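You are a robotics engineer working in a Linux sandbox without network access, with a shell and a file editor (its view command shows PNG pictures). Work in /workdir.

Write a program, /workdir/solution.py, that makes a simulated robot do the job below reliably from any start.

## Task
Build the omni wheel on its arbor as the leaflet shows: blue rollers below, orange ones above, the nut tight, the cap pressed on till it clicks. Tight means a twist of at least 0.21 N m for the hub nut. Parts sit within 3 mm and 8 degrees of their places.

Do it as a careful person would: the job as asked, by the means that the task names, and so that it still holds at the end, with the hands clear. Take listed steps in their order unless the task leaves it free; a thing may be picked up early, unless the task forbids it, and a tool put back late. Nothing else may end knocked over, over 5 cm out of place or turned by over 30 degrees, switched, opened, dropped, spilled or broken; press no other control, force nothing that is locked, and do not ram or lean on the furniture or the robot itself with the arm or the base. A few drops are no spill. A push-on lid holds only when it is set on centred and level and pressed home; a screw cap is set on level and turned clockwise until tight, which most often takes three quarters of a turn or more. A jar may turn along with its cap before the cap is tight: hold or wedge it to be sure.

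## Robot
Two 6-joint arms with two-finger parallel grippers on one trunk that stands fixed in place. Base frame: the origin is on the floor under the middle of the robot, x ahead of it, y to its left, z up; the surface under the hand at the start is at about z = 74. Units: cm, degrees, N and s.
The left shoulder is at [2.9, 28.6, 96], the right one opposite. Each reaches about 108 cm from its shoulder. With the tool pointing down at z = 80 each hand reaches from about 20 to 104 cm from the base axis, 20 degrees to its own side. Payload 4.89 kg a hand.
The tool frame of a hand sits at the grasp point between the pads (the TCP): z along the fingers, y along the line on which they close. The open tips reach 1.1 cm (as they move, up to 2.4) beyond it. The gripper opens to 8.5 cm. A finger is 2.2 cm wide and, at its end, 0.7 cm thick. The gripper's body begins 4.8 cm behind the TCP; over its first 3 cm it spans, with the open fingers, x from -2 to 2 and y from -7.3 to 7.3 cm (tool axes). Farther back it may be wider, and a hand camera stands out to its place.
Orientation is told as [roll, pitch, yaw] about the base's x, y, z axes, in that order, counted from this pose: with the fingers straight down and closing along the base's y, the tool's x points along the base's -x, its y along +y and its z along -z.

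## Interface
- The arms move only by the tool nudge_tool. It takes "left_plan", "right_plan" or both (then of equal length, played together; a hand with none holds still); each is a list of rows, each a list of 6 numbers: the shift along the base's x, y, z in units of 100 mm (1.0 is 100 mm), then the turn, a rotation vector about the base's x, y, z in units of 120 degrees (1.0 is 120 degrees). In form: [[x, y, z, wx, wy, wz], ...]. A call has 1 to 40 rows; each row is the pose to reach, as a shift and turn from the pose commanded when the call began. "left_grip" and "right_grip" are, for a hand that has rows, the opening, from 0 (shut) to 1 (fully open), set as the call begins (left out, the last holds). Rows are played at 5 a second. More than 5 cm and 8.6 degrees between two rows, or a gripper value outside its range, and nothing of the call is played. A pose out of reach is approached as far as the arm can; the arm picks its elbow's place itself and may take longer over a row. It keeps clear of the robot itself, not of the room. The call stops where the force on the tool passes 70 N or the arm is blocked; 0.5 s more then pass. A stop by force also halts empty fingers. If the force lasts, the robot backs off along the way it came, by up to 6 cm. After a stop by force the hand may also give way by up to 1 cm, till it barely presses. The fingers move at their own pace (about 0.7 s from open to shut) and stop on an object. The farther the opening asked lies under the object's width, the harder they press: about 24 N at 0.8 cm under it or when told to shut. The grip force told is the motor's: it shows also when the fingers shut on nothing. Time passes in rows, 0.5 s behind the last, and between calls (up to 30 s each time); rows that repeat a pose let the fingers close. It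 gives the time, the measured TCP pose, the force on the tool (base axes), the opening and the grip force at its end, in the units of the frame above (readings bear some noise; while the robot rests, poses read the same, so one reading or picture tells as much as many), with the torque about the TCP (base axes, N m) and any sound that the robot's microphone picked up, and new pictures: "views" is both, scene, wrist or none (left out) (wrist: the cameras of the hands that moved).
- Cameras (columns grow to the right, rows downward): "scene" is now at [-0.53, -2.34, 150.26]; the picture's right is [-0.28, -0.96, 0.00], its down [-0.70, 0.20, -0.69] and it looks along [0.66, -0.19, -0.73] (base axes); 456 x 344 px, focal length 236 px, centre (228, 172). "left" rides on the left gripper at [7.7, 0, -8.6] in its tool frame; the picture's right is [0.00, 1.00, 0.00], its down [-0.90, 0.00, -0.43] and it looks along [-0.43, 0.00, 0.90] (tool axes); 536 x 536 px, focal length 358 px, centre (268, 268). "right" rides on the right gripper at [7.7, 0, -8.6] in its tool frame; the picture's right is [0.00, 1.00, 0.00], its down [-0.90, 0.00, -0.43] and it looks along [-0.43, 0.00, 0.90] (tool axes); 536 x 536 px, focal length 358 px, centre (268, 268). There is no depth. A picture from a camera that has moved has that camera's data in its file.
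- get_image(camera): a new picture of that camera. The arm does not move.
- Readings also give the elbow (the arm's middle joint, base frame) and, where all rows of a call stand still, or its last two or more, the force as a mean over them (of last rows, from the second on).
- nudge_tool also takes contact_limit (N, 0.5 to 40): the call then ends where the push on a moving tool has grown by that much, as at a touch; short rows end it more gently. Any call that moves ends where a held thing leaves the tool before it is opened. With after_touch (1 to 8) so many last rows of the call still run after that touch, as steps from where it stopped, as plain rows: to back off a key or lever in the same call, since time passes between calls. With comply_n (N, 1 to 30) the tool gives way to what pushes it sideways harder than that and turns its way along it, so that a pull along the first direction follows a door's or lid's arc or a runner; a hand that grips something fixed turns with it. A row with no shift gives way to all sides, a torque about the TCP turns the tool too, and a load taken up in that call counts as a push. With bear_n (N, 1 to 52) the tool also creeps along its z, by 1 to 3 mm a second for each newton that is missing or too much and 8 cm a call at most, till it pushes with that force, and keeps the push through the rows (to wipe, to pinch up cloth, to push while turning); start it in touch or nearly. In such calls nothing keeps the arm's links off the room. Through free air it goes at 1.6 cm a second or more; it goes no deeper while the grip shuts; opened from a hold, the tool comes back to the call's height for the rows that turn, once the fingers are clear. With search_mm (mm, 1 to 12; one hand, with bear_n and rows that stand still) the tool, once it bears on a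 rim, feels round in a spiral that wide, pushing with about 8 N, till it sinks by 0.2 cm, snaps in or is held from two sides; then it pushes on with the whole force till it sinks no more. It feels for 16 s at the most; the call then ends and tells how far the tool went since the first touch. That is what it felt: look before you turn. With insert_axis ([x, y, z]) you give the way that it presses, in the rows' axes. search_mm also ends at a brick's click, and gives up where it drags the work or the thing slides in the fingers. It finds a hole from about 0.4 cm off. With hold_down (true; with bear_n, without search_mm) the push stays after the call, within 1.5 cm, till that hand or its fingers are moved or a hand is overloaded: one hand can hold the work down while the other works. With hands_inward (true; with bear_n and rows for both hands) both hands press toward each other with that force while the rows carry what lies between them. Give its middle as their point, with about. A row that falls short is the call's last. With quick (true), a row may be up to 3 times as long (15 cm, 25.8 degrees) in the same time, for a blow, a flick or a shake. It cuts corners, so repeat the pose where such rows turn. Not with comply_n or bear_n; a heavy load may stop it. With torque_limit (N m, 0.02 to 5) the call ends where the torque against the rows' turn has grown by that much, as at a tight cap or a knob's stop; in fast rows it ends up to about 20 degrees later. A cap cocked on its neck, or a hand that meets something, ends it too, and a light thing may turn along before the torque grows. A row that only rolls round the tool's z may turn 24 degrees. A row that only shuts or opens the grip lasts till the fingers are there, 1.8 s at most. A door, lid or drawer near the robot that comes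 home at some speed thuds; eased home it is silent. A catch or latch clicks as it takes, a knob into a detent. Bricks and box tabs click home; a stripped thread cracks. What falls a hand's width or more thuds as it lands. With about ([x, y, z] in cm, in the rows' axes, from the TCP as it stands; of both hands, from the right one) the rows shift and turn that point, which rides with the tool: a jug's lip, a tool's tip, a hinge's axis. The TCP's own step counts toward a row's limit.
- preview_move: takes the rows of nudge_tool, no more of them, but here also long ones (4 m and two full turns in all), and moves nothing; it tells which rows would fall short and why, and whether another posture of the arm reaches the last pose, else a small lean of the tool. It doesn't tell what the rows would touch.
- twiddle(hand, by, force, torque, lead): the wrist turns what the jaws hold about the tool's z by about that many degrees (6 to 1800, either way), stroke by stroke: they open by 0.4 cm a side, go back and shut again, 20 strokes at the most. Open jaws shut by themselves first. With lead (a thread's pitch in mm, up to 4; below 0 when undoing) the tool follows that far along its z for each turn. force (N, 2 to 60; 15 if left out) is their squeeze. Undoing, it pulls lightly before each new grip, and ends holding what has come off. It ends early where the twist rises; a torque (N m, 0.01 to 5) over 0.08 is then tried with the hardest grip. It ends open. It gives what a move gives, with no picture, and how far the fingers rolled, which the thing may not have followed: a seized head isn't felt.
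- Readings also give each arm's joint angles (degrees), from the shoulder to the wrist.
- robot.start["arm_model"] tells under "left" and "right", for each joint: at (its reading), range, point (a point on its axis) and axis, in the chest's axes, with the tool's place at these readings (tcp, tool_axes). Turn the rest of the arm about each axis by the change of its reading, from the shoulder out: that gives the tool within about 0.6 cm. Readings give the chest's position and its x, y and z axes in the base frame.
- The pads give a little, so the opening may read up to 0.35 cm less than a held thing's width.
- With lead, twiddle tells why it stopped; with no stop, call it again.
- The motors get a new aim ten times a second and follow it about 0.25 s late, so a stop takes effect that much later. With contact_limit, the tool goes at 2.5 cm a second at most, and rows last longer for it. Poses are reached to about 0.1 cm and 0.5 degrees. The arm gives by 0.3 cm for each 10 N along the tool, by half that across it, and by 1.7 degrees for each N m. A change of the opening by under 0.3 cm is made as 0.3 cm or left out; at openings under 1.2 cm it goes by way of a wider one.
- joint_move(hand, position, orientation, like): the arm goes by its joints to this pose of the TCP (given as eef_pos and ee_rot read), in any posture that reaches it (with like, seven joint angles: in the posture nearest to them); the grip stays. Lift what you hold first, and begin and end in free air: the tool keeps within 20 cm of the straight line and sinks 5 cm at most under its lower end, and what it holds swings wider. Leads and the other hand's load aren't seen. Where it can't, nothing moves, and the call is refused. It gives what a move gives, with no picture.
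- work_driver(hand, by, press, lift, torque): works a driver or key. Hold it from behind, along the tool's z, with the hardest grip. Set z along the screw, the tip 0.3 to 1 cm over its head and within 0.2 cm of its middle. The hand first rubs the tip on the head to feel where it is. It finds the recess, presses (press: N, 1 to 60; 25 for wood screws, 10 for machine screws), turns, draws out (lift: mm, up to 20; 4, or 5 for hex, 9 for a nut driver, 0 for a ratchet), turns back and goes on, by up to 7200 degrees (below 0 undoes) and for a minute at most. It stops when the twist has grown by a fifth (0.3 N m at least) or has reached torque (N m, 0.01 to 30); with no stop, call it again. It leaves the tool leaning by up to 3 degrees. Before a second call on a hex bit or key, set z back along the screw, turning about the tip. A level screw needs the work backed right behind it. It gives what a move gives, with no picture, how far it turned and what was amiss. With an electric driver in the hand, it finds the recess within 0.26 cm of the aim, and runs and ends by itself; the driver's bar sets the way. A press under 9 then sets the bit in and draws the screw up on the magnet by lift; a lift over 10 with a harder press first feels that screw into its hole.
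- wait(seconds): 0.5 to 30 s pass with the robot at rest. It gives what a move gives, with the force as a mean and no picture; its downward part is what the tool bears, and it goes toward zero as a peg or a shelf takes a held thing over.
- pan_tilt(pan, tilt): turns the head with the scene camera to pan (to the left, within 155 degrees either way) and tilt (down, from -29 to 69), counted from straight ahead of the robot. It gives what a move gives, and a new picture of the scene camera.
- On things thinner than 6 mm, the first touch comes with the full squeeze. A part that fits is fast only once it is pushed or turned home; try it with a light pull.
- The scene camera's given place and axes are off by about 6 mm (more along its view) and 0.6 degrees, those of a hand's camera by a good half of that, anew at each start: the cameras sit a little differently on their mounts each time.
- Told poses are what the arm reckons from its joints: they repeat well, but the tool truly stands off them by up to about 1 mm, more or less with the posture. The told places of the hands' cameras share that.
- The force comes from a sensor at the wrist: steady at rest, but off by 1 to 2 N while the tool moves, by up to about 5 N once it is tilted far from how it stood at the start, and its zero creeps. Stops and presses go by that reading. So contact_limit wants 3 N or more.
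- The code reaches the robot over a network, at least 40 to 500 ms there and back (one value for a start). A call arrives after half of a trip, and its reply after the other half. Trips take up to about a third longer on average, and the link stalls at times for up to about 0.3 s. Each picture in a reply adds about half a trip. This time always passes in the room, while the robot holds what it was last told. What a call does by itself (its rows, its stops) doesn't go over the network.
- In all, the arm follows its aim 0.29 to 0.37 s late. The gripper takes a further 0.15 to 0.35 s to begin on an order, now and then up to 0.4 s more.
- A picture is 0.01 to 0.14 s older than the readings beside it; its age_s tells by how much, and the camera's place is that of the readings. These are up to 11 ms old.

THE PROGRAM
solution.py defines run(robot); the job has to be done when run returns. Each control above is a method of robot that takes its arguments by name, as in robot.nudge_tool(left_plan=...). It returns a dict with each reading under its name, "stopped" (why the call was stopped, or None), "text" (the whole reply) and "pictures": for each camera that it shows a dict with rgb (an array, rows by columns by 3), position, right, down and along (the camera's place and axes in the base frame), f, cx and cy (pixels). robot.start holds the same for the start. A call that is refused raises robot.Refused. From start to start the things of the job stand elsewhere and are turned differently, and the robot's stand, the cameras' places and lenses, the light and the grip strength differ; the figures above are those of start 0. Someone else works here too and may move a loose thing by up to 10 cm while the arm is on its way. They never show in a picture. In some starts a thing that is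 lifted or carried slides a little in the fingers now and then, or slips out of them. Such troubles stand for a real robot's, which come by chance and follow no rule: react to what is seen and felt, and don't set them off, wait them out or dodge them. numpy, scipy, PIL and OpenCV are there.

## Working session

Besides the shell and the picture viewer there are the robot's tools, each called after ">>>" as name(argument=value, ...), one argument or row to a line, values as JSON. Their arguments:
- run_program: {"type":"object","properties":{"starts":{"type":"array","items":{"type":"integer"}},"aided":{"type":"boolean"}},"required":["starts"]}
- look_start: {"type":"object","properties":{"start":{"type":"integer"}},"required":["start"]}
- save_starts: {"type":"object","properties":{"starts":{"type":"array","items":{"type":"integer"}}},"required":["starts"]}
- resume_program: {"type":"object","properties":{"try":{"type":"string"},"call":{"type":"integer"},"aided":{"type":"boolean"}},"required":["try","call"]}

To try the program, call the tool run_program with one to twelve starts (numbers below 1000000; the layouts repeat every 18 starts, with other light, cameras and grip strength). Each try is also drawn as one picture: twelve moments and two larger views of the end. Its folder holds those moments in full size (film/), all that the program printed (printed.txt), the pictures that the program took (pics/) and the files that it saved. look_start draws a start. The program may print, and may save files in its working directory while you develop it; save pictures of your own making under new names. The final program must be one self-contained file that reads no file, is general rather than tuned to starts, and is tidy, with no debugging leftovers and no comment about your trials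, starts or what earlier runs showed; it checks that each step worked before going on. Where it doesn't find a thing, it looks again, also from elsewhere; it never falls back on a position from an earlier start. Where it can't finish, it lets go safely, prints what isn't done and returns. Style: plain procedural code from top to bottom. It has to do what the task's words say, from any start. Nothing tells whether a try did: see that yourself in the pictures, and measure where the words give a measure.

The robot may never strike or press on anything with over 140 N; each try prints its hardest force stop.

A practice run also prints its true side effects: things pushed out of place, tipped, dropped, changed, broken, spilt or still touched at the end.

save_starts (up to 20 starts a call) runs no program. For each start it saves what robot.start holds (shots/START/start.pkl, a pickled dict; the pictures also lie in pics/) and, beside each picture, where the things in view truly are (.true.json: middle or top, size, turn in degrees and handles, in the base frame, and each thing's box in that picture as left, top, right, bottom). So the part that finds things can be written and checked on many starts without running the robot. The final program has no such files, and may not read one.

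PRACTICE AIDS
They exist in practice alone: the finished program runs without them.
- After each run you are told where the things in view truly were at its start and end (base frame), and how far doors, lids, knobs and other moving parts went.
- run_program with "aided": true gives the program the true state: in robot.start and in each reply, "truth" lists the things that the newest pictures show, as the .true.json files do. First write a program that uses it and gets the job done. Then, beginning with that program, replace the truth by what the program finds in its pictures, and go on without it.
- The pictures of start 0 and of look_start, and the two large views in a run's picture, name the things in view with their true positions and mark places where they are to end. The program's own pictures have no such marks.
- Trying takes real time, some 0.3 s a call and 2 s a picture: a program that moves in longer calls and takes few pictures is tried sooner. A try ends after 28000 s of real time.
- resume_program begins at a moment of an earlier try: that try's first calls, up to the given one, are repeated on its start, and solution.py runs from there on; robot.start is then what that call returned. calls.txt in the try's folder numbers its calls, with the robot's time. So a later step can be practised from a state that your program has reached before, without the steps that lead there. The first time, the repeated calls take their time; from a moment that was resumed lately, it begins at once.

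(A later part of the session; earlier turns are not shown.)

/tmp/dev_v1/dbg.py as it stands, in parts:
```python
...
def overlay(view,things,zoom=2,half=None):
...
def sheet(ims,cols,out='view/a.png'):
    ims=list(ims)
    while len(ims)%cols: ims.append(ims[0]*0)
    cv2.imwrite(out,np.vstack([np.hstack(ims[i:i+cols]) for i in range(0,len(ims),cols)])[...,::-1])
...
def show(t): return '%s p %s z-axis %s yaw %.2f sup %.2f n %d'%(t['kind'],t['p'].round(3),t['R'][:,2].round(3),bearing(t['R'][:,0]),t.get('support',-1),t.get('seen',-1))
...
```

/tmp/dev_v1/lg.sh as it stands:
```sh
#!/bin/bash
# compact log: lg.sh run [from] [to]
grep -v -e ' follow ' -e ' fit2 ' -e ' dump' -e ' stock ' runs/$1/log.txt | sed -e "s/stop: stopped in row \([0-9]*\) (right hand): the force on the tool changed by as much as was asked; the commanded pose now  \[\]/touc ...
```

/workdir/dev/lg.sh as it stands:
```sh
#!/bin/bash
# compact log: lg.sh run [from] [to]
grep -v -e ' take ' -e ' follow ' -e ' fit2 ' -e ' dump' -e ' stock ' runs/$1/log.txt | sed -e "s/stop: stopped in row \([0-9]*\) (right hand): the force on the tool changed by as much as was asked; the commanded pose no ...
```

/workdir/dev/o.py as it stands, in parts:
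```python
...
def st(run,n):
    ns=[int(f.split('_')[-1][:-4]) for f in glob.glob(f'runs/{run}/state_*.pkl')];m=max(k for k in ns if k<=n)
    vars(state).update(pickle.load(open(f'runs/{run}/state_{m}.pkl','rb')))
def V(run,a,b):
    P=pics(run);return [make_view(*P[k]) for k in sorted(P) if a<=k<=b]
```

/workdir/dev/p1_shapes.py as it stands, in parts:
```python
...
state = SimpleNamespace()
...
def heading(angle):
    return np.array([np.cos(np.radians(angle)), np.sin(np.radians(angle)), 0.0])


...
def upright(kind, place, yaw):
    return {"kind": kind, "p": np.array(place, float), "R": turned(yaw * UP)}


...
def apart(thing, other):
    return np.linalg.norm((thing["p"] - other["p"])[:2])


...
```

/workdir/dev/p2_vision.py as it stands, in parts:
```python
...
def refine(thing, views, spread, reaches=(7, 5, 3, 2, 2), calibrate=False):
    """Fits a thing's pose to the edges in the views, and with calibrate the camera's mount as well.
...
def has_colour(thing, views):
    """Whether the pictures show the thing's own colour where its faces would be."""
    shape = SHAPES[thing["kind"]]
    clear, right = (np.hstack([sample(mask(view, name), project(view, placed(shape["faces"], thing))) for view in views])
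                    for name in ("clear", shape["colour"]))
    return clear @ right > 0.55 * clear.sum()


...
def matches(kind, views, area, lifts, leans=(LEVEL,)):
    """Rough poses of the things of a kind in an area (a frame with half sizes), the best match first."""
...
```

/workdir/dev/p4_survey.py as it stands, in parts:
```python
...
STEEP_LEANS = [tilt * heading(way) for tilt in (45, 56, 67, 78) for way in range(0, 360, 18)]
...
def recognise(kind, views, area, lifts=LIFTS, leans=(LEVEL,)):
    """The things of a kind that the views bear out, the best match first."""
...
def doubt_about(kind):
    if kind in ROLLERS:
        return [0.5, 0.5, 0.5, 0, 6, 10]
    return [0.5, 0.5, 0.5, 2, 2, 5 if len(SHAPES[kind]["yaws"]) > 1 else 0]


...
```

```bash
cd /workdir; cat dev/p5_handle.py
```

```text
# ---------------------------------------------------------------- keeping clear

def others(things, *but):
    return [thing for thing in things if all(thing is not other for other in but)]


def obstacles(near, *but):
    """Points on all that is known to stand about, and on a fence that keeps the hand off what is round the mat."""
    things = [state.wheel, *state.fixtures, *state.built, *others(state.loose, *but)]
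    along, height = lattice(45, 15, 0.8).reshape(-1, 3).T[:2] + [[0], [15]]
    back = max(state.mat["half"][0] + 0.5, relative(near, state.mat)["p"][0] + 3) + 0.45 * height
    sides = [np.c_[along / 2, np.full(len(along), side * (state.mat["half"][1] + 13.5)), height] for side in (-1, 1)]
    fence = placed(np.vstack([np.c_[back, along, height], *sides]), state.mat)
    return np.vstack([fence] + [placed(SHAPES[thing["kind"]]["cloud"], thing) for thing in things])


def hand_boxes(least, most):
    """The hand, with its jaws anywhere between two openings, and its load, as boxes that run back without end.

    A box is its range along the tool's x, its range to either side along y, and its front along z.
    """
    tip = tip_depth(least)
    boxes = [(-1.1, 1.1, least / 2, most / 2 + 0.75, tip), (-0.8, 0.8, least / 2, most / 2 + 1.4, tip - 0.7),
             (-2, 2, least / 2, most / 2 + 3.1, tip - 3.8), (-2, 2, 0, 7.3, -4.8), (-6, 10.5, 0, 4.5, -7.5)]
    if state.held:
        x, y, z = placed(SHAPES[state.held["kind"]]["cloud"], state.held).T
        boxes.append((x.min(), x.max(), 0, np.abs(y).max(), z.max()))
    return np.array(boxes)


def clearance(pose, boxes, points):
    x, y, z = ((points - pose["p"]) @ pose["R"]).T
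    x0, x1, y0, y1, front = boxes.T[..., None]
    gaps = (x - np.clip(x, x0, x1)) ** 2 + (np.abs(y) - np.clip(np.abs(y), y0, y1)) ** 2 + np.maximum(z - front, 0) ** 2
    return np.sqrt(gaps.min(initial=99))


def in_sight(thing, pose, points):
    """Whether none of the points stands between a thing and the camera of a tool pose."""
    line, offsets = placed(MOUNT_PLACE, pose) - thing["p"], points - thing["p"]
    along = offsets @ line / np.linalg.norm(line)
    return not np.any((along > 1.5) & ((offsets ** 2).sum(1) - along ** 2 < 0.6 ** 2))


def lowest(pose, boxes):
    corners = [(x, side * y, front) for x0, x1, _, y, front in boxes for x in (x0, x1) for side in (-1, 1)]
    return placed(np.array(corners), pose)[:, 2].min()


def raised(pose, height):
    pose = shifted(pose, UP * max(0.0, height - pose["p"][2]))
    return within_reach(pose, pose["p"])


def way_to(goal):
    """Poses that lead up, across at the lowest clear height, and down to goal."""
    boxes, points = hand_boxes(1.0, 5.0 if state.held else 8.5), obstacles(goal)
    for height in state.floor + np.arange(5.5, 21):
        first, last = raised(state.tool, height), raised(goal, height)
        path = [within_reach(pose, pose["p"]) for pose in [first] + between(first, last, 2.0)]
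        if all(lowest(pose, boxes) > state.floor + 2 and
               clearance(pose, boxes, points[np.linalg.norm(points - pose["p"], axis=1) < 20]) > 1.3 for pose in path):
            break
    return [first] + path[:-1:2] + [last, last, goal]


def backed(pose, distance):
    return shifted(pose, -distance * pose["R"][:, 2])


# ---------------------------------------------------------------- picking up and laying down

GRIPS = {  # width between the jaws, and how far the finger tips go beyond the thing's origin
    "blue": (2.0, 0.5), "orange": (2.0, 0.5), "carrier": (3.91, 0.66), "cover": (3.91, 0.66),
    "washer": (3.4, 0.42), "nut": (2.96, 0.8), "cap": (1.8, 0.35),
}
LEVELS = ((0, 0), (0.16, 0.2))    # how much higher up a grip may be taken, and at what cost
BARREL_LEVELS = ((0, 0), (0.15, 0.08), (0.3, 0.25), (0.65, 0.9))
TILTS = [(0, pitch, 0.15 * bool(pitch) + 0.006 * abs(pitch)) for pitch in (0, -10, 10, -19, 19, -27, 27, -35, 35)]
BARREL_TILTS = [(roll, pitch, cost + 0.005 * abs(roll)) for roll in (0, -8, 8, -15, 15) for _, pitch, cost in TILTS]
MAX_LEAN = 38
CLOSING_IN = (16, 11, 7, 4, 2, 2)    # how far, in pixels, edges are looked for from one round of a fit to the next


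def holds_on(thing):
    """How the jaws can take a thing: cost, the tool's yaw from the thing's and its shift, width, tilts and levels."""
    width, slant = GRIPS[thing["kind"]][0], np.degrees(np.arccos(min(1.0, thing["R"][2, 2])))
    if thing["kind"] in ROLLERS:
        sides = [(0.15 * bool(x) + 0.15 * x * x, yaw, (x, 0, 0), width, BARREL_TILTS, BARREL_LEVELS)
                 for x in 0.35 * np.arange(-4, 5) for yaw in (0, 180)]
        ends = [(0.2 + 0.25 * x * x, yaw, (x, 0, 0), AXLE, TILTS, LEVELS[:1]) for x in 0.4 * np.arange(-2, 3) for yaw in (-90, 90)]
        return sides + ends
    if thing["kind"] in DISCS:
        ways = list(product(range(0, 360, 72), (-1, 1)))
        hub = [(0, way + 90 * side, (0, 0.205 * side, 0), width, TILTS, LEVELS) for way, side in ways]
        first, plate = 36 * (thing["kind"] == "carrier"), SHAPES[thing["kind"]]["rest"] - 0.325
        rim = [(0.1, first + way - 90 * side, (0, plate * side, -4.6) @ turned([0, pitch, 0]), 0.85, [(90 * side, pitch, cost)], LEVELS[:1])
               for way, side in ways for _, pitch, cost in TILTS]
        return hub + rim
    if slant > 45:    # a toppled part is taken from as near its top as the hand can lean
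        tilts = [(0, side * (slant - lean), 0.5 - 0.017 * lean) for lean in (0, 12, 19, 26, 33) for side in (-1, 1)]
        return [(0, yaw, (x, 0, 0), width, tilts, LEVELS[:1]) for yaw in range(0, 360, 10) for x in (0, -0.45, 0.45)]
    return [(0, yaw, LEVEL, width, TILTS, LEVELS) for yaw in range(0, 360, 15)]


def grips_on(thing):
    """The tool poses, with width, opening and cost, in which the arm can take a thing."""
    for cost, yaw, shift, width, tilts, levels in holds_on(thing):
        for roll, pitch, price in tilts:
            axes = thing["R"] @ attitude(yaw) @ turned([roll, 0, 0]) @ turned([0, pitch, 0])
            grip = backed({"p": thing["p"] + axes @ shift, "R": axes, "width": width}, tip_depth(width) - GRIPS[thing["kind"]][1])
            wrist = abs(bearing(-axes[:, 0]))
            if wrist <= MAX_YAW and -axes[2, 2] >= np.cos(np.radians(MAX_LEAN)) and max(overreach(grip)) <= 0:
                for (higher, more), closer in product(levels, (0, 0.6)):
                    total = cost + price + more + 0.15 * closer + 0.0004 * wrist
                    yield dict(backed(grip, higher), opening=width + 1.4 - closer, cost=total)


def plan_grip(thing, *ignored):
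    """The grip, with its merit, that leaves the hand the most room and a view of the thing at the least cost."""
    own = SHAPES[thing["kind"]]["cloud"]
    points = np.vstack([obstacles(thing, thing, *ignored), placed(own[np.linalg.norm(own[:, :2], axis=1) > 2.4], thing)])
    distance = np.linalg.norm(points - thing["p"], axis=1)
    points = points[(distance < 7) | (distance < 22) & (points[:, 2] > thing["p"][2] + 0.5)]
    best, floor = {"merit": -np.inf}, np.clip(thing["p"][2] - SHAPES[thing["kind"]]["rest"], state.floor - 0.2, state.floor)
    for grip in sorted(grips_on(thing), key=lambda grip: grip["cost"]):
        if 0.5 - grip["cost"] > best["merit"]:
            boxes = hand_boxes(grip["width"], grip["opening"])
            room = min(clearance(grip, boxes, points), 0.3 + 2 * (lowest(grip, boxes) - floor), 0.5)
            failed = sum(apart(grip, old) < 1 and abs(grip["R"][:, 1] @ old["R"][:, 1]) > 0.94 for old in state.failed_grips)
            merit = room - grip["cost"] - (room < 0.03) - 0.25 * failed - 0.5 * (not in_sight(thing, backed(grip, 5), points))
            best = max(best, dict(grip, merit=merit), key=lambda plan: plan["merit"])
    return best


def settled(thing):
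    """The thing set level on the mat, if it is all on the mat and nearly in that pose; else None."""
    shape, axis = SHAPES[thing["kind"]], thing["R"][:, 0 if thing["kind"] in ROLLERS else 2]
    level = upright(thing["kind"], [*thing["p"][:2], state.floor + shape["rest"]], bearing(thing["R"][:, 0]))
    spread = np.abs((placed(shape["faces"], level) - state.mat["p"]) @ state.mat["R"]).max(0)[:2]
    slope = abs(axis[2]) if thing["kind"] in ROLLERS else np.linalg.norm(axis - UP)
    return level if all(spread < state.mat["half"]) and abs(thing["p"] - level["p"])[2] < 0.25 and slope < 0.09 else None


def mouth_votes(cap, view):
    """How many of the cap's ends in a picture look as they should, less those that do not: only its mouth is dark."""
    value, sight = view["hsv"][..., 2], eye(view)[0] - cap["p"]
    body = np.median(sample(value, project(view, placed(SHAPES["cap"]["faces"], cap))))
    facing = sight @ cap["R"][:, 2] / np.linalg.norm(sight)
    end = lattice(0.2, 0.2, 0.2).reshape(-1, 3) + np.sign(facing) * CAP * UP
    dark = sample(value, project(view, placed(end, cap))).min() < (0.35 + 0.35 * abs(facing)) * body
    return (abs(facing) > 0.12) * (1 if dark == (facing < 0) else -1)


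def posture_of(cap, views):
    """The cap as it lies: upright, on its side or on its head."""
    postures = [LEVEL, 180 * heading(0)] + [90 * heading(way) for way in range(0, 360, 45)]
    fits = [refine(dict(cap, R=turned(lean)), views, [0.5, 0.5, 0.5, 12, 12, 0], CLOSING_IN) for lean in postures]
    best = max(fits, key=lambda fit: fit["support"] + 0.1 * (fit["R"][2, 2] > 0.9) + 0.1 * sum(mouth_votes(fit, view) for view in views))
    return best if best["R"][2, 2] < 0.96 else dict(best, R=np.eye(3))


def follow(thing, view):
    """A resting thing's place and yaw, fitted anew to one picture."""
    return refine(thing, [view], [0.4, 0.4, 0.01, 0, 0, doubt_about(thing["kind"])[5]], (14, 9, 6, 4, 2, 2))


def let_go(spare=0.7, distance=4.0):
    """Opens the jaws a little and draws the hand back."""
    move(state.tool, rest=3, opening=min(8.5, float(reading("opening")) + spare))
    state.held = None
    move(backed(state.tool, distance), pace=1.0)


def pick_up(kind):
    """Takes the handiest loose part of a kind, or first a part that lies in its way.

    Tells whether the part that was asked for sits in the hand so that it can be fitted.
    """
    search_for(kind)
    grip, thing = max(((plan_grip(thing), thing) for thing in state.loose if thing["kind"] == kind),
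                      key=lambda pair: pair[0]["merit"])
    for other in others(state.loose, thing) if grip["merit"] < -0.15 else []:
        if apart(other, thing) < 10 and other["kind"] != "washer":
            aside = plan_grip(other)
            if min(aside["merit"], plan_grip(thing, other)["merit"]) > grip["merit"] + 0.25:
                take(other, aside)
                return False
    if "p" not in grip:
        raise Unfinished(f"a part of the kind '{kind}' lies out of reach")
    return take(thing, grip)


def take(known, grip):
    """Looks at a part from two sides and grasps it; tells whether it sits in the hand so that it can be fitted."""
    yaw, points = lean_and_yaw(grip["R"])[1], obstacles(known, known)
    yaws = yaw - np.copysign(1, yaw) * np.array([75, -75, 130, 45])
    poses = [viewpoint(known["p"], 24, yaw) for yaw in yaws[np.abs(yaws) <= MAX_YAW]]
    side = look(*way_to(max(poses, key=lambda pose: in_sight(known, pose, points))), opening=8.5)
    above = look(*way_to(backed(grip, 5)), opening=grip["opening"])
    thing = posture_of(known, [side, above]) if known["kind"] == "cap" else known
    thing = refine(thing, [side, above], doubt_about(thing["kind"]), CLOSING_IN)
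    level = settled(thing)
    thing = follow(level or thing, above)
    state.loose = others(state.loose, known)
    if confirmed(thing, [above]):
        grip = plan_grip(thing)
        if "p" in grip and grasp(thing, grip):
            return held_true(bool(level))
    else:
        state.missed.append(known)
    state.failed_grips += [grip] * ("p" in grip)
    state.loose = []
    return False


def grasp(thing, grip):
    """Goes down on a thing by touch, shuts the jaws and notes how it sits in them; tells whether it is held."""
    turning = np.linalg.norm(turn_between(state.tool, grip)) > 8
    move(*way_to(backed(grip, 5)) if turning else [], backed(grip, 3), opening=grip["opening"])
    if lowest(grip, hand_boxes(grip["width"], grip["opening"])) < state.floor:    # a thin part: feel for the mat itself
        grip = backed(grip, -0.45)
    for back in (0.4, 0.12):
        if move(grip, pace=0.25, contact_limit=4):
            break
        move(backed(state.tool, back))
    if np.linalg.norm(state.tool["p"] - grip["p"]) < 0.5:
        view = look(state.tool, rest=4, opening=0)
        thing = follow(thing, view)
        if abs(view["opening"] - grip["width"]) < 0.45 and (thing["support"] > 0.3 or has_colour(thing, [view])):
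            state.held = dict(relative(thing, view), width=grip["width"])
            state.held["outline"] = held_outline(view)
            return True
    let_go(grip["opening"] - reading("opening"), 5)
    return False


def held_true(from_mat):
    """Whether the held part sits square and deep enough between the jaws for its place on the wheel."""
    held = state.held
    if held["kind"] in ROLLERS:
        return from_mat and abs(held["R"][0, 0]) > 0.997 and abs(held["p"][0]) < 0.25 and held["p"][2] < 2.35
    return held["R"][2, 2] < (-0.75 if held["kind"] in DISCS else -0.997)


def held_outline(view):
    """Where the held part's faces appear in a picture of the hand's camera."""
    seen = refine(absolute(state.held, view), [view], [0.3, 0.3, 0.3, 5, 5, 5], (12, 8, 5, 3, 2))
    shape = SHAPES[seen["kind"]]
    marks = [[-1.5, 0, 0], [1.5, 0, 0]] if seen["kind"] in ROLLERS else [[0, 0, 0]] if len(shape["yaws"]) == 1 else 3 * np.eye(3)[:2]
    return project(view, placed(np.array(marks), seen))


def still_held():
    """Whether the jaws still have the part's width between them."""
    if state.held and reading("opening") < state.held["width"] - 0.7:
        state.held, state.loose = None, []
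    return bool(state.held)


def tool_for(seat, axes):
    """The tool pose nearest to the given axes that has the held part in the pose of seat, as far as the hand can lean."""
    held, own = state.held, 0 if state.held["kind"] in ROLLERS else 2
    has, wanted = axes @ held["R"][:, own], seat["R"][:, own]
    if held["kind"] in ROLLERS and has @ wanted < 0:
        wanted = -wanted
    lean, yaw = lean_and_yaw(Rotation.align_vectors(wanted, has)[0].as_matrix() @ axes)
    axes = attitude(yaw, lean * MAX_LEAN / max(MAX_LEAN, np.linalg.norm(lean)))
    if held["kind"] in DISCS:
        axes = turned(UP * wrapped(bearing(seat["R"][:, 0]) - bearing(axes @ held["R"][:, 0]), 72)) @ axes
    return {"p": seat["p"] - axes @ held["p"], "R": axes}


def lay_down():
    """Lays the held part on a free spot of the mat, from where it can be taken anew."""
    kind, width = state.held["kind"], state.held["width"]
    radius = np.linalg.norm(SHAPES[kind]["cloud"][:, :2], axis=1).max()
    boxes, points, plans = hand_boxes(width, width + 1.4)[:-1], obstacles(state.mat), []
    hold = tool_for(upright(kind, SHAPES[kind]["rest"] * UP, 0), DOWN)
    lift = max(0, -placed(SHAPES[kind]["cloud"], absolute(state.held, hold))[:, 2].min())
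    for spot in placed(lattice(*state.mat["half"] - max(4, radius - 1.5), 1.5).reshape(-1, 3), state.mat):
        pose, near = shifted(hold, spot + lift * UP), points[np.abs(points - spot).max(1) < 15]
        handy = sum(max(overreach(shifted(each, 2 * UP))) < -1 for each in (pose, {"p": spot + 2 * UP, "R": DOWN}))
        room = min(clearance(pose, boxes, near), np.linalg.norm((near - spot)[:, :2], axis=1).min(initial=99) - radius, 2.5)
        plans.append((room + handy - 0.01 * apart(pose, state.tool), pose))
    pose = max(plans, key=lambda plan: plan[0])[1]
    move(*way_to(shifted(pose, 2.5 * UP)))
    if still_held():
        move(shifted(pose, -0.4 * UP), pace=0.15, contact_limit=3)
        laid = absolute(state.held, pose)
        state.loose = state.loose + [upright(kind, laid["p"], bearing(laid["R"][:, 0]))] if lift < 1 else []
        let_go()
```

```bash
cd /workdir; cat dev/p6_build.py; cat dev/xc.py dev/xl.py
```

```text
# ---------------------------------------------------------------- building the wheel

TRIES = 12             # how often a part may be picked up
NUT_TORQUE = 0.3       # N m
PITCH = 1.5            # mm
HEIGHTS = {"carrier": DECK, "cover": 3.65, "washer": 3.95, "nut": 4.95, "cap": 5.78}    # origins over the lower carrier's top


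def carry_to(pose, deck):
    """Carries the held part to a pose near the wheel and looks at both.

    Gives the deck as it is seen from there, or None if the part has slid in the fingers or out of them.
    """
    view = look(*way_to(pose))
    if not still_held() or np.abs(held_outline(view) - state.held["outline"]).max() > 4:
        return None
    above = [thing for thing in state.built if thing["kind"] in ROLLERS and thing["p"][2] > deck["p"][2] - 1]
    return refine(deck, [without(view, above + [absolute(state.held, view)])], [0.05, 0.05, 0.005, 0, 0, 0.7], (4, 3, 2, 2))


def height_over(seat):
    return placed(state.held["p"], read_pose())[2] - seat["p"][2]


def pocket(kind, deck, angle):
    """A roller's seat in the pocket at an angle of a deck, and tool axes that lean away from the stud there."""
    outward = bearing(deck["R"][:, 0]) + angle
    seat = upright(kind, deck["p"] + SEAT_RADIUS * heading(outward) - SEAT_DEPTH * UP, outward + 90)
    return seat, attitude(wrapped(outward + 90, 180), 14 * heading(outward + 90))


def feel_into_pocket(seat, axes):
    """Lowers the held roller till its axle is in the slots, shifting it by where it touches; tells whether it is in."""
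    pose = tool_for(seat, axes)
    along, across = iter((0.08, -0.08, 0.16, -0.16, 0.04, -0.04, 0.24, -0.24)), iter((0.2, -0.2, 0.4, -0.4))
    shift = [0.0, 0.0, 0.0]
    while None not in shift and still_held():
        aim = shifted(pose, seat["R"] @ shift)
        move(shifted(aim, 1.5 * UP), pace=0.6)
        move(shifted(aim, -0.15 * UP), pace=0.09, contact_limit=3)
        height = height_over(seat)
        if height < 0.42:
            return still_held()
        move(shifted(state.tool, UP * (1.5 - height)), pace=0.6)
        if height > 0.85:
            shift[0] = next(along, None)
        else:
            shift[1] = next(across, None)
    return False


def fit_roller(kind, deck, angle):
    for _ in range(TRIES):
        seen = pick_up(kind) and carry_to(shifted(tool_for(*pocket(kind, deck, angle)), 3 * UP), deck)
        if seen and feel_into_pocket(*pocket(kind, seen, angle)):
            let_go()
            state.built.append(pocket(kind, seen, angle)[0])
            return
        if still_held():
            lay_down()
    raise Unfinished(f"one of the {kind} rollers would not go into its pocket")


def look_round(thing):
    """Pictures of a part of the wheel from three sides."""
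    yaws = np.copysign(90, lean_and_yaw(state.tool["R"])[1]) * np.array([1, 0, -1])
    return [look(*way_to(viewpoint(thing["p"], 22, yaw, 8 * heading(yaw - 90))), opening=8.5) for yaw in yaws]


def found_in(seat, views):
    """The part as the views show it, if it sits in its seat; else None."""
    thing = refine(seat, views, doubt_about(seat["kind"]), (7, 5, 3, 2, 2))
    return thing if confirmed(thing, views) and np.abs(thing["p"] - seat["p"]).max() < 0.25 else None


def fill_row(kind, deck, first):
    """Puts a roller into each of a deck's five pockets, the first of which lies at the given angle."""
    earlier, empty = list(state.built), first + 72 * np.arange(5)
    seats = {angle: pocket(kind, deck, angle)[0] for angle in empty}
    for _ in range(4):
        for angle in empty:
            fit_roller(kind, deck, angle)
        views = look_round(deck)
        empty = [angle for angle, seat in seats.items() if not found_in(seat, views)]
        state.built = earlier + [seat for angle, seat in seats.items() if angle not in empty]
        if not empty:
            return
        state.loose = []
    raise Unfinished(f"the {kind} rollers are not all in their pockets")


def lower_onto_stud(kind, deck, stop):
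    """Takes a part and lowers it over the stud by touch, until it is less than stop over its seat.

    Gives that seat with the part still in the hand, or None with the hand empty.
    """
    seat = dict(shifted(state.wheel, HEIGHTS[kind] * UP), kind=kind)
    over = UP * (STUD_TOP + SHAPES[kind]["rest"] + 1 - HEIGHTS[kind])
    pose = pick_up(kind) and min((tool_for(seat, attitude(yaw)) for yaw in (0, 45, -45, 90, -90)),
                                 key=lambda pose: max(*overreach(shifted(pose, over)), 0))
    seen = pose and carry_to(shifted(pose, over - 4 * pose["R"][:, 0] * [1, 1, 0]), deck)
    if seen:
        seat = upright(kind, [*seen["p"][:2], seat["p"][2]], bearing(seen["R"][:, 0]))
        pose = tool_for(seat, pose["R"])
        move(shifted(pose, over), pace=1.5, rest=1)
        for pushes in range(5):
            if pushes:
                search = {"search_mm": 4, "insert_axis": [0, 0, -1]} if pushes > 1 or height_over(seat) > 1 else {}
                move(state.tool, rest=4, bear_n=10, **search)
                state.tool = read_pose()
                pose = shifted(pose, (placed(state.held["p"], state.tool) - placed(state.held["p"], pose)) * [1, 1, 0])
                move(shifted(pose, UP * height_over(seat)))
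            move(shifted(pose, -0.2 * UP), pace=0.2, contact_limit=3)
            if not still_held() or height_over(seat) < stop:
                return seat if state.held else None
        move(shifted(pose, over), pace=1.0)
    if still_held():
        lay_down()
    return None


def note_built(seat):
    """Takes the hand off a part and looks whether it sits in its seat; gives it as built, or None."""
    let_go(0.7, 6)
    thing = found_in(seat, look_round(seat))
    if thing:
        thing["p"][2] = seat["p"][2]
        state.built.append(thing)
    else:
        state.loose = []
    return thing


def stack(kind, deck):
    """Puts the middle carrier, the cover or the washer on the wheel; gives it as it lies there."""
    for _ in range(TRIES):
        seat = lower_onto_stud(kind, deck, 0.17 if kind in DISCS else 0.4)
        thing = seat and note_built(seat)
        if thing:
            return thing
    raise Unfinished(f"the {kind} would not go onto the wheel")


def run_nut_down(seat):
    """Screws the held nut on in short runs, with the open jaws set low round it after each; tells whether it came tight."""
    low = seat["p"] + UP * (tip_depth(GRIPS["nut"][0]) - GRIPS["nut"][1] + 0.15)
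    for _ in range(20):
        state.reply = state.robot.twiddle(hand="right", by=300, force=15, torque=NUT_TORQUE, lead=PITCH)
        state.tool = read_pose()
        if "torque asked" in (state.reply["stopped"] or ""):
            return True
        move(state.tool, rest=2, opening=4.4)
        move({"p": low, "R": attitude(lean_and_yaw(state.tool["R"])[1])}, pace=0.5)
    return False


def screw_on_nut(deck):
    for _ in range(TRIES):
        seat = lower_onto_stud("nut", deck, 1.3)
        if seat:
            tight = run_nut_down(seat)
            if note_built(seat) and tight:
                return
            break
    raise Unfinished("the nut was not screwed down tight")


def press(force):
    """Bears down with the tool, unless the click has been heard already."""
    if not state.clicked:
        move(state.tool, rest=10, bear_n=force)
        state.tool = read_pose()


def press_on_cap(deck):
    """Presses the cap on with the jaws that hold it and, if it has not clicked then, with the shut finger tips."""
    for _ in range(TRIES):
        state.clicked = False
        seat = lower_onto_stud("cap", deck, 0.8)
        if seat:
            press(35)
        if seat and note_built(seat):
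            for force in (35, 50):
                if not state.clicked:
                    move(*way_to({"p": seat["p"] + UP * (CAP + tip_depth(0) + 0.6), "R": DOWN}), opening=0)
                    press(force)
                    move(backed(state.tool, 4), pace=1.0)
            if state.clicked:
                return
            state.built.pop()
            break
    raise Unfinished("the cap was not pressed on till it clicked")


def begin(robot):
    """Sets up what is known at the start and moves the left hand out of the way."""
    start = robot.start
    state.robot, state.reply = robot, start
    state.tool, state.held, state.clicked = read_pose(), None, False
    state.mat, state.floor = None, 74.2
    state.built, state.loose, state.fixtures, state.missed, state.failed_grips = [], [], [], [], []
    state.shoulder = start["chest position"] + start["arm_model"]["right"]["point"][0] @ np.array(start["chest axes"])
    state.lens_place, state.lens_axes = MOUNT_PLACE, MOUNT_AXES
    aside = max(0, 40 - start["left_eef_pos"][1])
    robot.nudge_tool(left_plan=[[0, aside / 100 * step, 0, 0, 0, 0] for step in range(1, 11)])


def withdraw():
    """Lays down what is still in the hand and lifts the hand clear."""
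    if still_held():
        lay_down()
    if state.mat:
        move(raised(backed(state.tool, 3), state.floor + 25))


def run(robot):
    begin(robot)
    try:
        survey()
        fill_row("blue", state.wheel, 0)
        carrier = stack("carrier", state.wheel)
        fill_row("orange", carrier, 36)
        cover = stack("cover", carrier)
        stack("washer", cover)
        screw_on_nut(cover)
        press_on_cap(cover)
        print("The wheel is built: the nut is tight and the cap has clicked on.")
    except (Unfinished, robot.Refused) as trouble:
        left = [kind for kind, count in PARTS.items() if sum(thing["kind"] == kind for thing in state.built) < count]
        print(f"Not finished: {trouble}. Still to be fitted: {', '.join(left)}.")
    withdraw()

import pickle
np.set_printoptions(suppress=True,linewidth=170,precision=3)
def overlay(view,things,zoom=2,half=None):
    im=cv2.resize(np.clip(view['rgb'],0,255).astype(np.uint8),None,fx=zoom,fy=zoom,interpolation=cv2.INTER_CUBIC)
    for t in things:
        pts,n=contour(t,view)
        for u in project(view,pts): cv2.circle(im,tuple(np.round(((u+.5)*zoom-.5)*8).astype(int)),7,(255,0,255),-1,cv2.LINE_AA,3)
    if half:
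        c=((project(view,things[0]['p'])+.5)*zoom).astype(int);h=int(half*zoom)
        im=cv2.copyMakeBorder(im,h,h,h,h,0);c=np.clip(c,0,536*zoom-1);im=im[c[1]:c[1]+2*h,c[0]:c[0]+2*h]
    return im
def show(t): return '%s p %s x %s z %s yaw %.1f sup %.2f n %d sc %.2f'%(t['kind'],t['p'].round(3),t['R'][:,0].round(3),t['R'][:,2].round(3),bearing(t['R'][:,0]),t.get('support',-1),t.get('seen',-1),t.get('score',-1))
def sheet(ims,cols,out='view/a.png'):
    ims=list(ims)
    while len(ims)%cols: ims.append(ims[0]*0)
    cv2.imwrite(out,np.vstack([np.hstack(ims[i:i+cols]) for i in range(0,len(ims),cols)])[...,::-1])

import time as _time
_log=open('log.txt','w');_t0=_time.time();_n=[0];_pf=open('Q.pkl','wb')
def L(*a): print('%4.0f #%d'%(_time.time()-_t0,_n[0]),*a,file=_log,flush=True)
def brief(t):
    if t is None or isinstance(t,bool): return str(t)
    if 'kind' in t:
        ax=t['R'][:,0 if t['kind'] in ROLLERS else 2]
        return '%s %s ax %s yaw %.1f s%.2f n%d'%(t['kind'],t['p'].round(2),ax.round(3),bearing(t['R'][:,0]),t.get('support',-1),t.get('seen',-1))
    if 'p' not in t: return str(t)
    l,y=lean_and_yaw(t['R']);return '%s yaw %.0f lean %s'%(t['p'].round(2),y,l[:2].round(0))+(' o%.1f m%.2f c%.2f'%(t['opening'],t['merit'],t['cost']) if 'merit' in t else '')
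class Spy:
    def __init__(s,r): s.r=r;s.start=r.start;s.Refused=r.Refused
    def __getattr__(s,name):
        f=getattr(s.r,name)
        def g(**k):
            _n[0]+=1;r=f(**k);snd=[l for l in r['text'].split('\n') if any(w in l.lower() for w in ('sound','click','thud','heard','crack','out of reach'))]
            if name=='get_image': return r
            if r['stopped'] or snd or name!='nudge_tool' or 'bear_n' in k:
                L('  *',name,{a:b for a,b in k.items() if 'plan' not in a},'stop:',str(r['stopped'])[:110],[x[:200] for x in snd],'F',r['right_contact_force'],'T',r['right_ft_torque'],'o',r['right_opening'])
            if name!='nudge_tool' or 'bear_n' in k: L('    ',[l[:400] for l in r['text'].split('\n') if not l.startswith(('left_','right_','chest','head','time'))])
            return r
        return g
def _wrap(name,fn):
    f=globals()[name]
    def g(*a,**k):
        r=f(*a,**k);fn(r,*a,**k);return r
    globals()[name]=g
_begin=begin
def begin(robot): _begin(Spy(robot))
_mv=make_view
def make_view(p,o):
    v=_mv(p,o);v['n']=_n[0];pickle.dump((_n[0],dict(p,rgb=cv2.imencode('.jpg',p['rgb'],[cv2.IMWRITE_JPEG_QUALITY,97,cv2.IMWRITE_JPEG_SAMPLING_FACTOR,cv2.IMWRITE_JPEG_SAMPLING_FACTOR_444])[1]),o),_pf);_pf.flush();return v
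_wrap('find_wheel',lambda r:L('wheel',brief(state.wheel),'lens',(state.lens_place-MOUNT_PLACE).round(2)))
_wrap('take_stock',lambda r,*a:L('stock',' '.join('%s%s'%(t['kind'][:2],t['p'].round(1)) for t in state.loose)))
_wrap('follow',lambda r,t,v:L('  follow',brief(r),'d',(r['p']-t['p']).round(2)))
_wrap('settled',lambda r,t:L('  fit2',brief(t),'settled',bool(r)))
_wrap('grasp',lambda r,t,g:L('grasp',r,brief(g),'open',float(reading('opening')),'held',brief(state.held)))
_wrap('held_outline',lambda r,v:L('  outline',(r-state.held.get('outline',r)).round(1).ravel()) if 'outline' in state.held else 0)
_wrap('carry_to',lambda r,p,d:L('carry',brief(r),'d',r and (r['p']-d['p']).round(3),r and round(wrapped(bearing(r['R'][:,0])-bearing(d['R'][:,0])),2)))
_wrap('height_over',lambda r,s:L('  height %.2f'%r,'lat',((placed(state.held['p'],read_pose())-s['p'])@s['R'])[:2].round(2)))
_wrap('lay_down',lambda r:L('LAY DOWN'))
_cf=confirmed
def confirmed(t,v,*a):
    r=_cf(t,v,*a);state.last=t
    if len(v)<4 and not r: L('  UNCONFIRMED',brief(t),has_colour(t,v))
    return r
_wrap('found_in',lambda r,s,v:L('SEATED' if r else 'NOT SEATED',brief(state.last),((state.last['p']-s['p'])@s['R']).round(2)))
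for _f in ('survey','fit_roller','fill_row','stack','screw_on_nut'): _wrap(_f,lambda *a:dump())
cv2.setNumThreads(1)
def dump():
    pickle.dump({k:v for k,v in vars(state).items() if k not in('robot','reply')},open('state_%d.pkl'%_n[0],'wb'));L('dump')
def restore(robot,run,n):
    vars(state).update(pickle.load(open('/workdir/runs/%s/state_%d.pkl'%(run,n),'rb')));state.robot,state.reply=Spy(robot),robot.start;_n[0]=n
_take=take
def take(k,g):
    L('take',brief(k),'|',brief(g));return _take(k,g)
```

```bash
cd /workdir; cat dev/o.py dev/t24.py; ls runs/021_start7 runs/021_start9; W=200 dev/lg.sh 021_start7 90 145 | head -80
```

```text
import time,glob,sys
for f in ('p1_shapes','p2_vision','p3_motion','p4_survey','p5_handle','p6_build','xc','q'): exec(open(f'dev/{f}.py').read())
def st(run,n):
    ns=[int(f.split('_')[-1][:-4]) for f in glob.glob(f'runs/{run}/state_*.pkl')];m=max(k for k in ns if k<=n)
    vars(state).update(pickle.load(open(f'runs/{run}/state_{m}.pkl','rb')))
def V(run,a,b):
    P=pics(run);return [make_view(*P[k]) for k in sorted(P) if a<=k<=b]
exec(open('dev/o.py').read());cv2.setNumThreads(1)
run='019_start28';st(run,310);state.missed=[]
STEEP=[tilt*heading(way) for tilt in (45,56,67,78) for way in range(0,360,15)]
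for a,b in ((316,327),(329,340)):
    views=V(run,a,b);t0=time.time()
    M=matches('cover',views,dict(state.wheel,half=(10,10)),[0.0],STEEP);print(len(views),'t',time.time()-t0)
    ims=[]
    for t in M[:4]:
        r=refine(t,views,[.7,.7,.7,6,6,5],(12,9,6,4,3,2));print(show(t));print('   ',show(r),has_colour(r,views))
    if M:
        r=refine(M[0],views,[.7,.7,.7,6,6,5],(12,9,6,4,3,2))
        sheet([overlay(v,[r],2,90) for v in views],3)
runs/021_start7:
Q.pkl
calls.txt
film
film.png
log.txt
pics
printed.txt
solution.py
state_30.pkl
state_65.pkl

runs/021_start9:
Q.pkl
calls.txt
film
film.png
log.txt
pics
printed.txt
solution.py
state_30.pkl
state_51.pkl
 722 #97 grasp True [66.57 -20.97 79.97] yaw 13 lean [27. -8.] o5.3 m0.24 c0.00 open 3.92 held cover [0.03 -0.23 1.59] ax [-0.001 -0.001 -1. ] yaw 125.7 s0.84 n283
 722 #97 PICK cover 0 True
 722 #97 RECOVERED cover
 729 #99 DROPPED cover [4.6 -2.3 -4. ]
 732 #100 TRUTH [('wheel cover', [81.7, -15.5, 79.3], 73, -49.0)]
```

```bash
cd /workdir; cat dev/lg.sh; grep -n "#1[0-4][0-9] " runs/021_start7/log.txt | cut -c1-200 | head -60; grep -n "TRUTH" runs/021_*/log.txt | cut -c1-200
```

```text
#!/bin/bash
# compact log: lg.sh run [from] [to]
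grep -v -e ' take ' -e ' follow ' -e ' fit2 ' -e ' dump' -e ' stock ' runs/$1/log.txt | sed -e "s/stop: stopped in row \([0-9]*\) (right hand): the force on the tool changed by as much as was asked; the commanded pose now  \[\]/touch\1/" -e "s/\* nudge_tool {'contact_limit': [0-9.]*}//" -e 's/  */ /g' -e 's/\[ /[/g' | awk -v a=${2:-0} -v b=${3:-9999} '{n=substr($2,2)+0; if(n>=a&&n<=b)print}' | cut -c1-${W:-170}
41: 732 #100 TRUTH [('wheel cover', [81.7, -15.5, 79.3], 73, -49.0)]
42:1043 #113 stock bl[70.6 -4.2 75.2] bl[ 55.1 -20.5  75.3] bl[57.6 11.6 74.9] bl[64.1 13.8 75.2] bl[ 84.6 -21.9  75.2] or[ 82.4 -26.5  75.2] or[ 54.1 -28.5  75.3] or[58.5  3.2 75.3] or[ 55.8 -35.2  7
43:1287 #126 stock bl[70.6 -4.2 75.2] bl[ 84.6 -21.9  75.2] bl[ 55.1 -20.4  75.3] bl[57.5 11.5 75.2] bl[64.1 13.7 75.2] or[ 82.4 -26.5  75.2] or[ 67.8 -30.5  75.4] or[ 54.1 -28.5  75.3] or[ 55.8 -35.2
44:1497 #139 stock bl[70.6 -4.1 75.2] bl[57.6 11.5 74.8] bl[64.1 13.7 75.2] bl[ 55.1 -20.4  75.3] bl[85.5 26.2 75.1] or[ 54.1 -28.5  75.2] or[ 55.8 -35.2  75.2] or[58.6  3.2 75.3] or[ 67.8 -30.6  75.3
45:1497 #139 take cover [ 85.89 -17.45  79.89] ax [0.888 0.    0.459] yaw 75.8 s0.63 n681 | [ 82.15 -20.16  84.47] yaw -84 lean [ 26. -25.] o2.2 m-0.03 c0.13
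46:1525 #143   fit2 cover [ 86.23 -17.57  79.2 ] ax [0.882 0.003 0.471] yaw 78.3 s0.40 n622 settled False
47:1525 #143   follow cover [ 86.21 -17.56  79.22] ax [0.882 0.003 0.471] yaw 78.3 s0.71 n273 d [-0.01  0.02  0.02]
48:1533 #147   follow cover [ 86.52 -17.34  78.58] ax [0.882 0.003 0.471] yaw 72.3 s0.51 n124 d [ 0.31  0.22 -0.64]
49:1536 #149 grasp False [ 82.47 -20.47  83.64] yaw -85 lean [ 21. -27.] o2.2 m-0.24 c0.34 open 2.28 held None
50:1536 #149 PICK cover 0 False
runs/021_start0/log.txt:22: 145 #62 TRUTH [('wheel cover', [79.3, -4.1, 75.3], 4, -85.0)]
runs/021_start0/log.txt:32: 195 #86 TRUTH [('wheel cover', [73.6, -6.6, 76.1], 158, -160.0)]
runs/021_start1/log.txt:22: 144 #62 TRUTH [('wheel cover', [84.0, -29.9, 79.4], 72, -147.0)]
runs/021_start1/log.txt:41: 750 #111 TRUTH [('wheel cover', [76.6, -39.4, 75.6], 170, -176.0)]
runs/021_start4/log.txt:22: 138 #62 TRUTH [('wheel cover', [71.4, -17.1, 78.4], 35, 101.0)]
runs/021_start4/log.txt:33: 683 #86 TRUTH [('wheel cover', [68.2, -12.6, 76.0], 179, -10.0)]
runs/021_start7/log.txt:31: 196 #76 TRUTH [('wheel cover', [67.1, -20.1, 77.7], 29, 10.0)]
runs/021_start7/log.txt:41: 732 #100 TRUTH [('wheel cover', [81.7, -15.5, 79.3], 73, -49.0)]
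runs/021_start8/log.txt:22: 135 #62 TRUTH [('wheel cover', [77.2, -12.3, 78.5], 50, -131.0)]
runs/021_start8/log.txt:32: 655 #86 TRUTH [('wheel cover', [88.0, -22.8, 78.5], 46, -117.0)]
runs/021_start8/log.txt:42: 991 #110 TRUTH [('wheel cover', [74.8, -35.1, 75.3], 170, 81.0)]
runs/021_start9/log.txt:22: 141 #62 TRUTH [('wheel cover', [76.1, -18.6, 79.1], 56, -96.0)]
runs/021_start9/log.txt:41: 733 #111 TRUTH [('wheel cover', [74.1, -23.5, 78.0], 35, -125.0)]
runs/021_start9/log.txt:51:1088 #135 TRUTH [('wheel cover', [63.9, -14.4, 79.3], 76, -114.0)]
runs/021_start9/log.txt:70:1419 #184 TRUTH [('wheel cover', [77.0, -17.3, 79.1], 56, 138.0)]
runs/021_start9/log.txt:112:3330 #354 TRUTH [('wheel cover', [57.5, -10.3, 76.7], 165, 7.0)]
```

```bash
cd /workdir; cat > dev/t26.py <<'E'
exec(open('dev/o.py').read());cv2.setNumThreads(1)
run='021_start7';st(run,100);state.missed=[]
print(show(state.wheel),state.mat)
views=V(run,101,113);t0=time.time()
M=matches('cover',views,dict(state.wheel,half=(10,10)),[0.0],STEEP_LEANS);print(len(views),'t',time.time()-t0)
R=[]
for t in M[:6]:
    r=refine(t,views,doubt_about('cover'),(9,6,4,3,2));print(show(t));print('   ',show(r),has_colour(r,views));R.append(r)
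sheet([overlay(v,[dict(state.wheel,p=np.array([81.7,-15.5,79.3]))][:0]+R[:1],2,110) if R else 0 for v in views],3)
E
python3 dev/t26.py
```

```text
arbor p [ 75.414 -14.561  78.279] x [0.808 0.589 0.   ] z [-0. -0.  1.] yaw 36.1 sup 0.80 n 3841 sc 0.13 {'kind': 'mat', 'p': array([ 69.65 , -14.55 ,  74.229]), 'R': array([[1., 0., 0.],
       [0., 1., 0.],
       [0., 0., 1.]]), 'half': array([18.1, 28.8])}
6 t 56.35672855377197
cover p [ 87.382 -14.     79.788] x [ 0.076  0.927 -0.366] z [0.978 0.002 0.208] yaw 85.3 sup -1.00 n -1 sc 0.14
    cover p [ 87.704 -14.136  79.439] x [ 0.093  0.932 -0.35 ] z [ 0.987 -0.039  0.158] yaw 84.3 sup 0.31 n 429 sc 0.14 True
```

View /workdir/view/a.png

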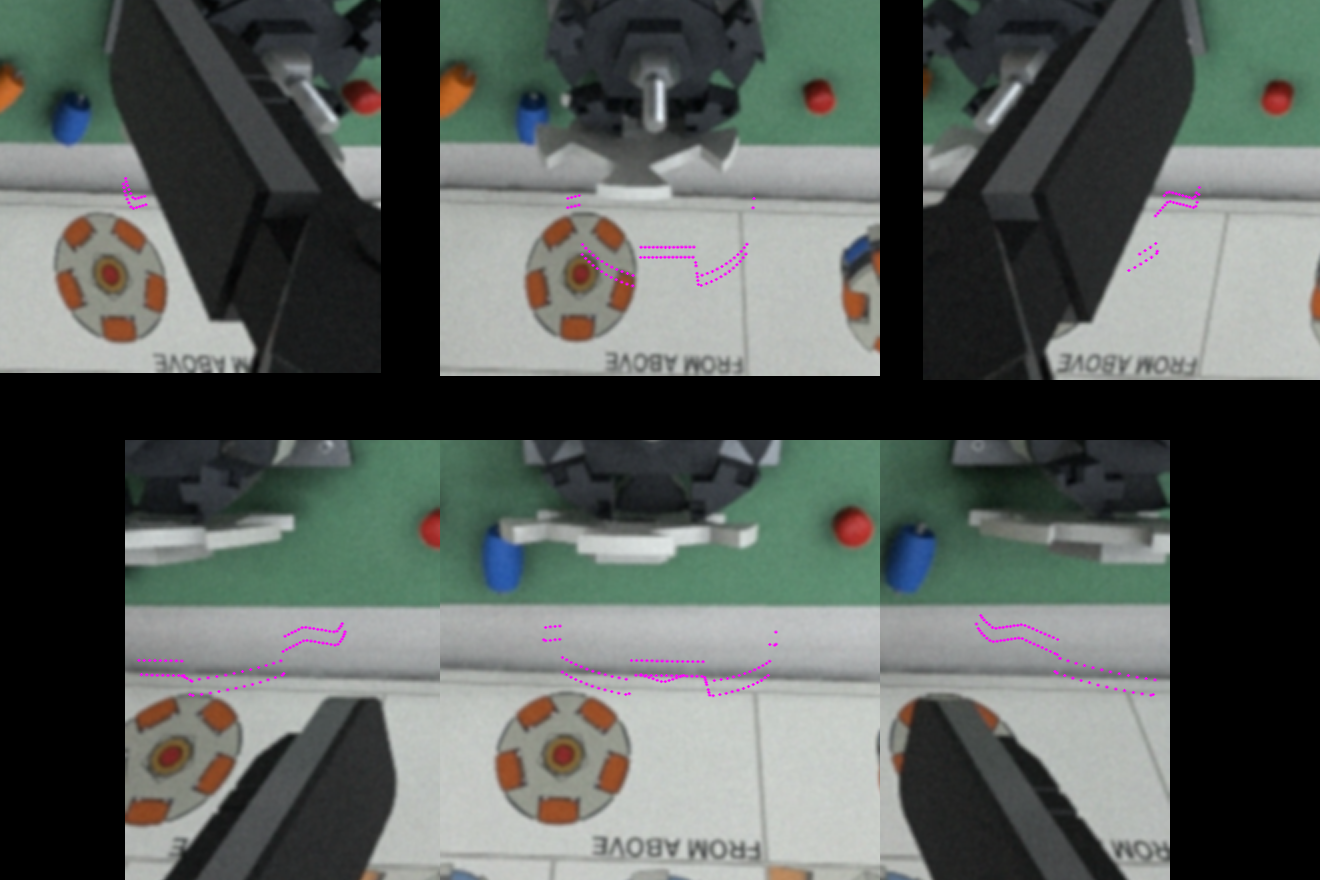

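```bash
cd /workdir; cat > dev/t27.py <<'E'
exec(open('dev/o.py').read());cv2.setNumThreads(1)
ST=[tilt*heading(90) for tilt in (45,56,67,78)]
for run,n,a,b in (('021_start7',100,101,113),('021_start7',100,114,126),('021_start9',100,185,197),('021_start9',100,136,148),('021_start9',100,63,75),('021_start1',60,63,75),('021_start8',60,63,75),('021_start8',60,87,99),('019_start28',310,316,327)):
    st(run,n);state.missed=[]
    views=V(run,a,b);t0=time.time();R=[]
    for way in range(0,360,18):
        beside=dict(upright('cover',state.wheel['p']+7*heading(way),way),half=(2,2.4))
        R+=recognise('cover',views,beside,[0.0],ST)
    R.sort(key=lambda t:-t['support'])
    print(run,a,len(views),'t %.0f'%(time.time()-t0),'wheel',state.wheel['p'].round(1))
    for r in R[:3]: print('   ',show(r),'apart %.1f'%apart(r,state.wheel))
E
python3 dev/t27.py
```

```text
021_start7 101 6 t 37 wheel [ 75.4 -14.6  78.3]
021_start7 114 6 t 36 wheel [ 75.4 -14.6  78.3]
021_start9 185 6 t 37 wheel [ 70.4 -14.4  78.2]
021_start9 136 6 t 37 wheel [ 70.4 -14.4  78.2]
    cover p [ 63.091 -14.276  79.43 ] x [-0.335 -0.524 -0.783] z [-0.941  0.23   0.248] yaw -122.6 sup 0.85 n 1728 sc 0.20 apart 7.3
021_start9 63 6 t 37 wheel [ 70.4 -14.4  78.2]
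    cover p [ 76.648 -18.921  79.498] x [ 0.544 -0.185 -0.818] z [ 0.671 -0.489  0.557] yaw -18.8 sup 0.84 n 933 sc 0.16 apart 7.7
021_start1 63 6 t 37 wheel [ 80.6 -24.4  78.4]
    cover p [ 84.426 -30.524  79.612] x [ 0.626  0.109 -0.772] z [ 0.514 -0.802  0.304] yaw 9.9 sup 0.94 n 743 sc 0.18 apart 7.2
021_start8 63 6 t 36 wheel [ 80.5 -19.4  78.3]
    cover p [ 76.989 -11.793  79.225] x [-0.751  0.235 -0.617] z [-0.314  0.695  0.647] yaw 162.6 sup 0.88 n 1407 sc 0.33 apart 8.4
    cover p [ 76.989 -11.793  79.224] x [-0.751  0.235 -0.617] z [-0.314  0.695  0.647] yaw 162.6 sup 0.88 n 1407 sc 0.28 apart 8.4
021_start8 87 6 t 35 wheel [ 80.5 -19.4  78.3]
    cover p [ 88.596 -23.047  78.966] x [ 0.77   0.261 -0.582] z [ 0.638 -0.326  0.698] yaw 18.8 sup 0.84 n 1185 sc 0.15 apart 8.8
    cover p [ 88.596 -23.047  78.965] x [ 0.769  0.261 -0.583] z [ 0.639 -0.325  0.697] yaw 18.8 sup 0.84 n 1185 sc 0.14 apart 8.8
019_start28 316 6 t 36 wheel [ 80.5 -14.5  78.3]
    cover p [84.488 -7.571 79.404] x [-0.429  0.642 -0.635] z [0.324 0.766 0.556] yaw 123.7 sup 0.88 n 1280 sc 0.19 apart 8.0
    cover p [84.488 -7.572 79.406] x [-0.429  0.643 -0.634] z [0.325 0.765 0.556] yaw 123.7 sup 0.88 n 1280 sc 0.16 apart 8.0
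```

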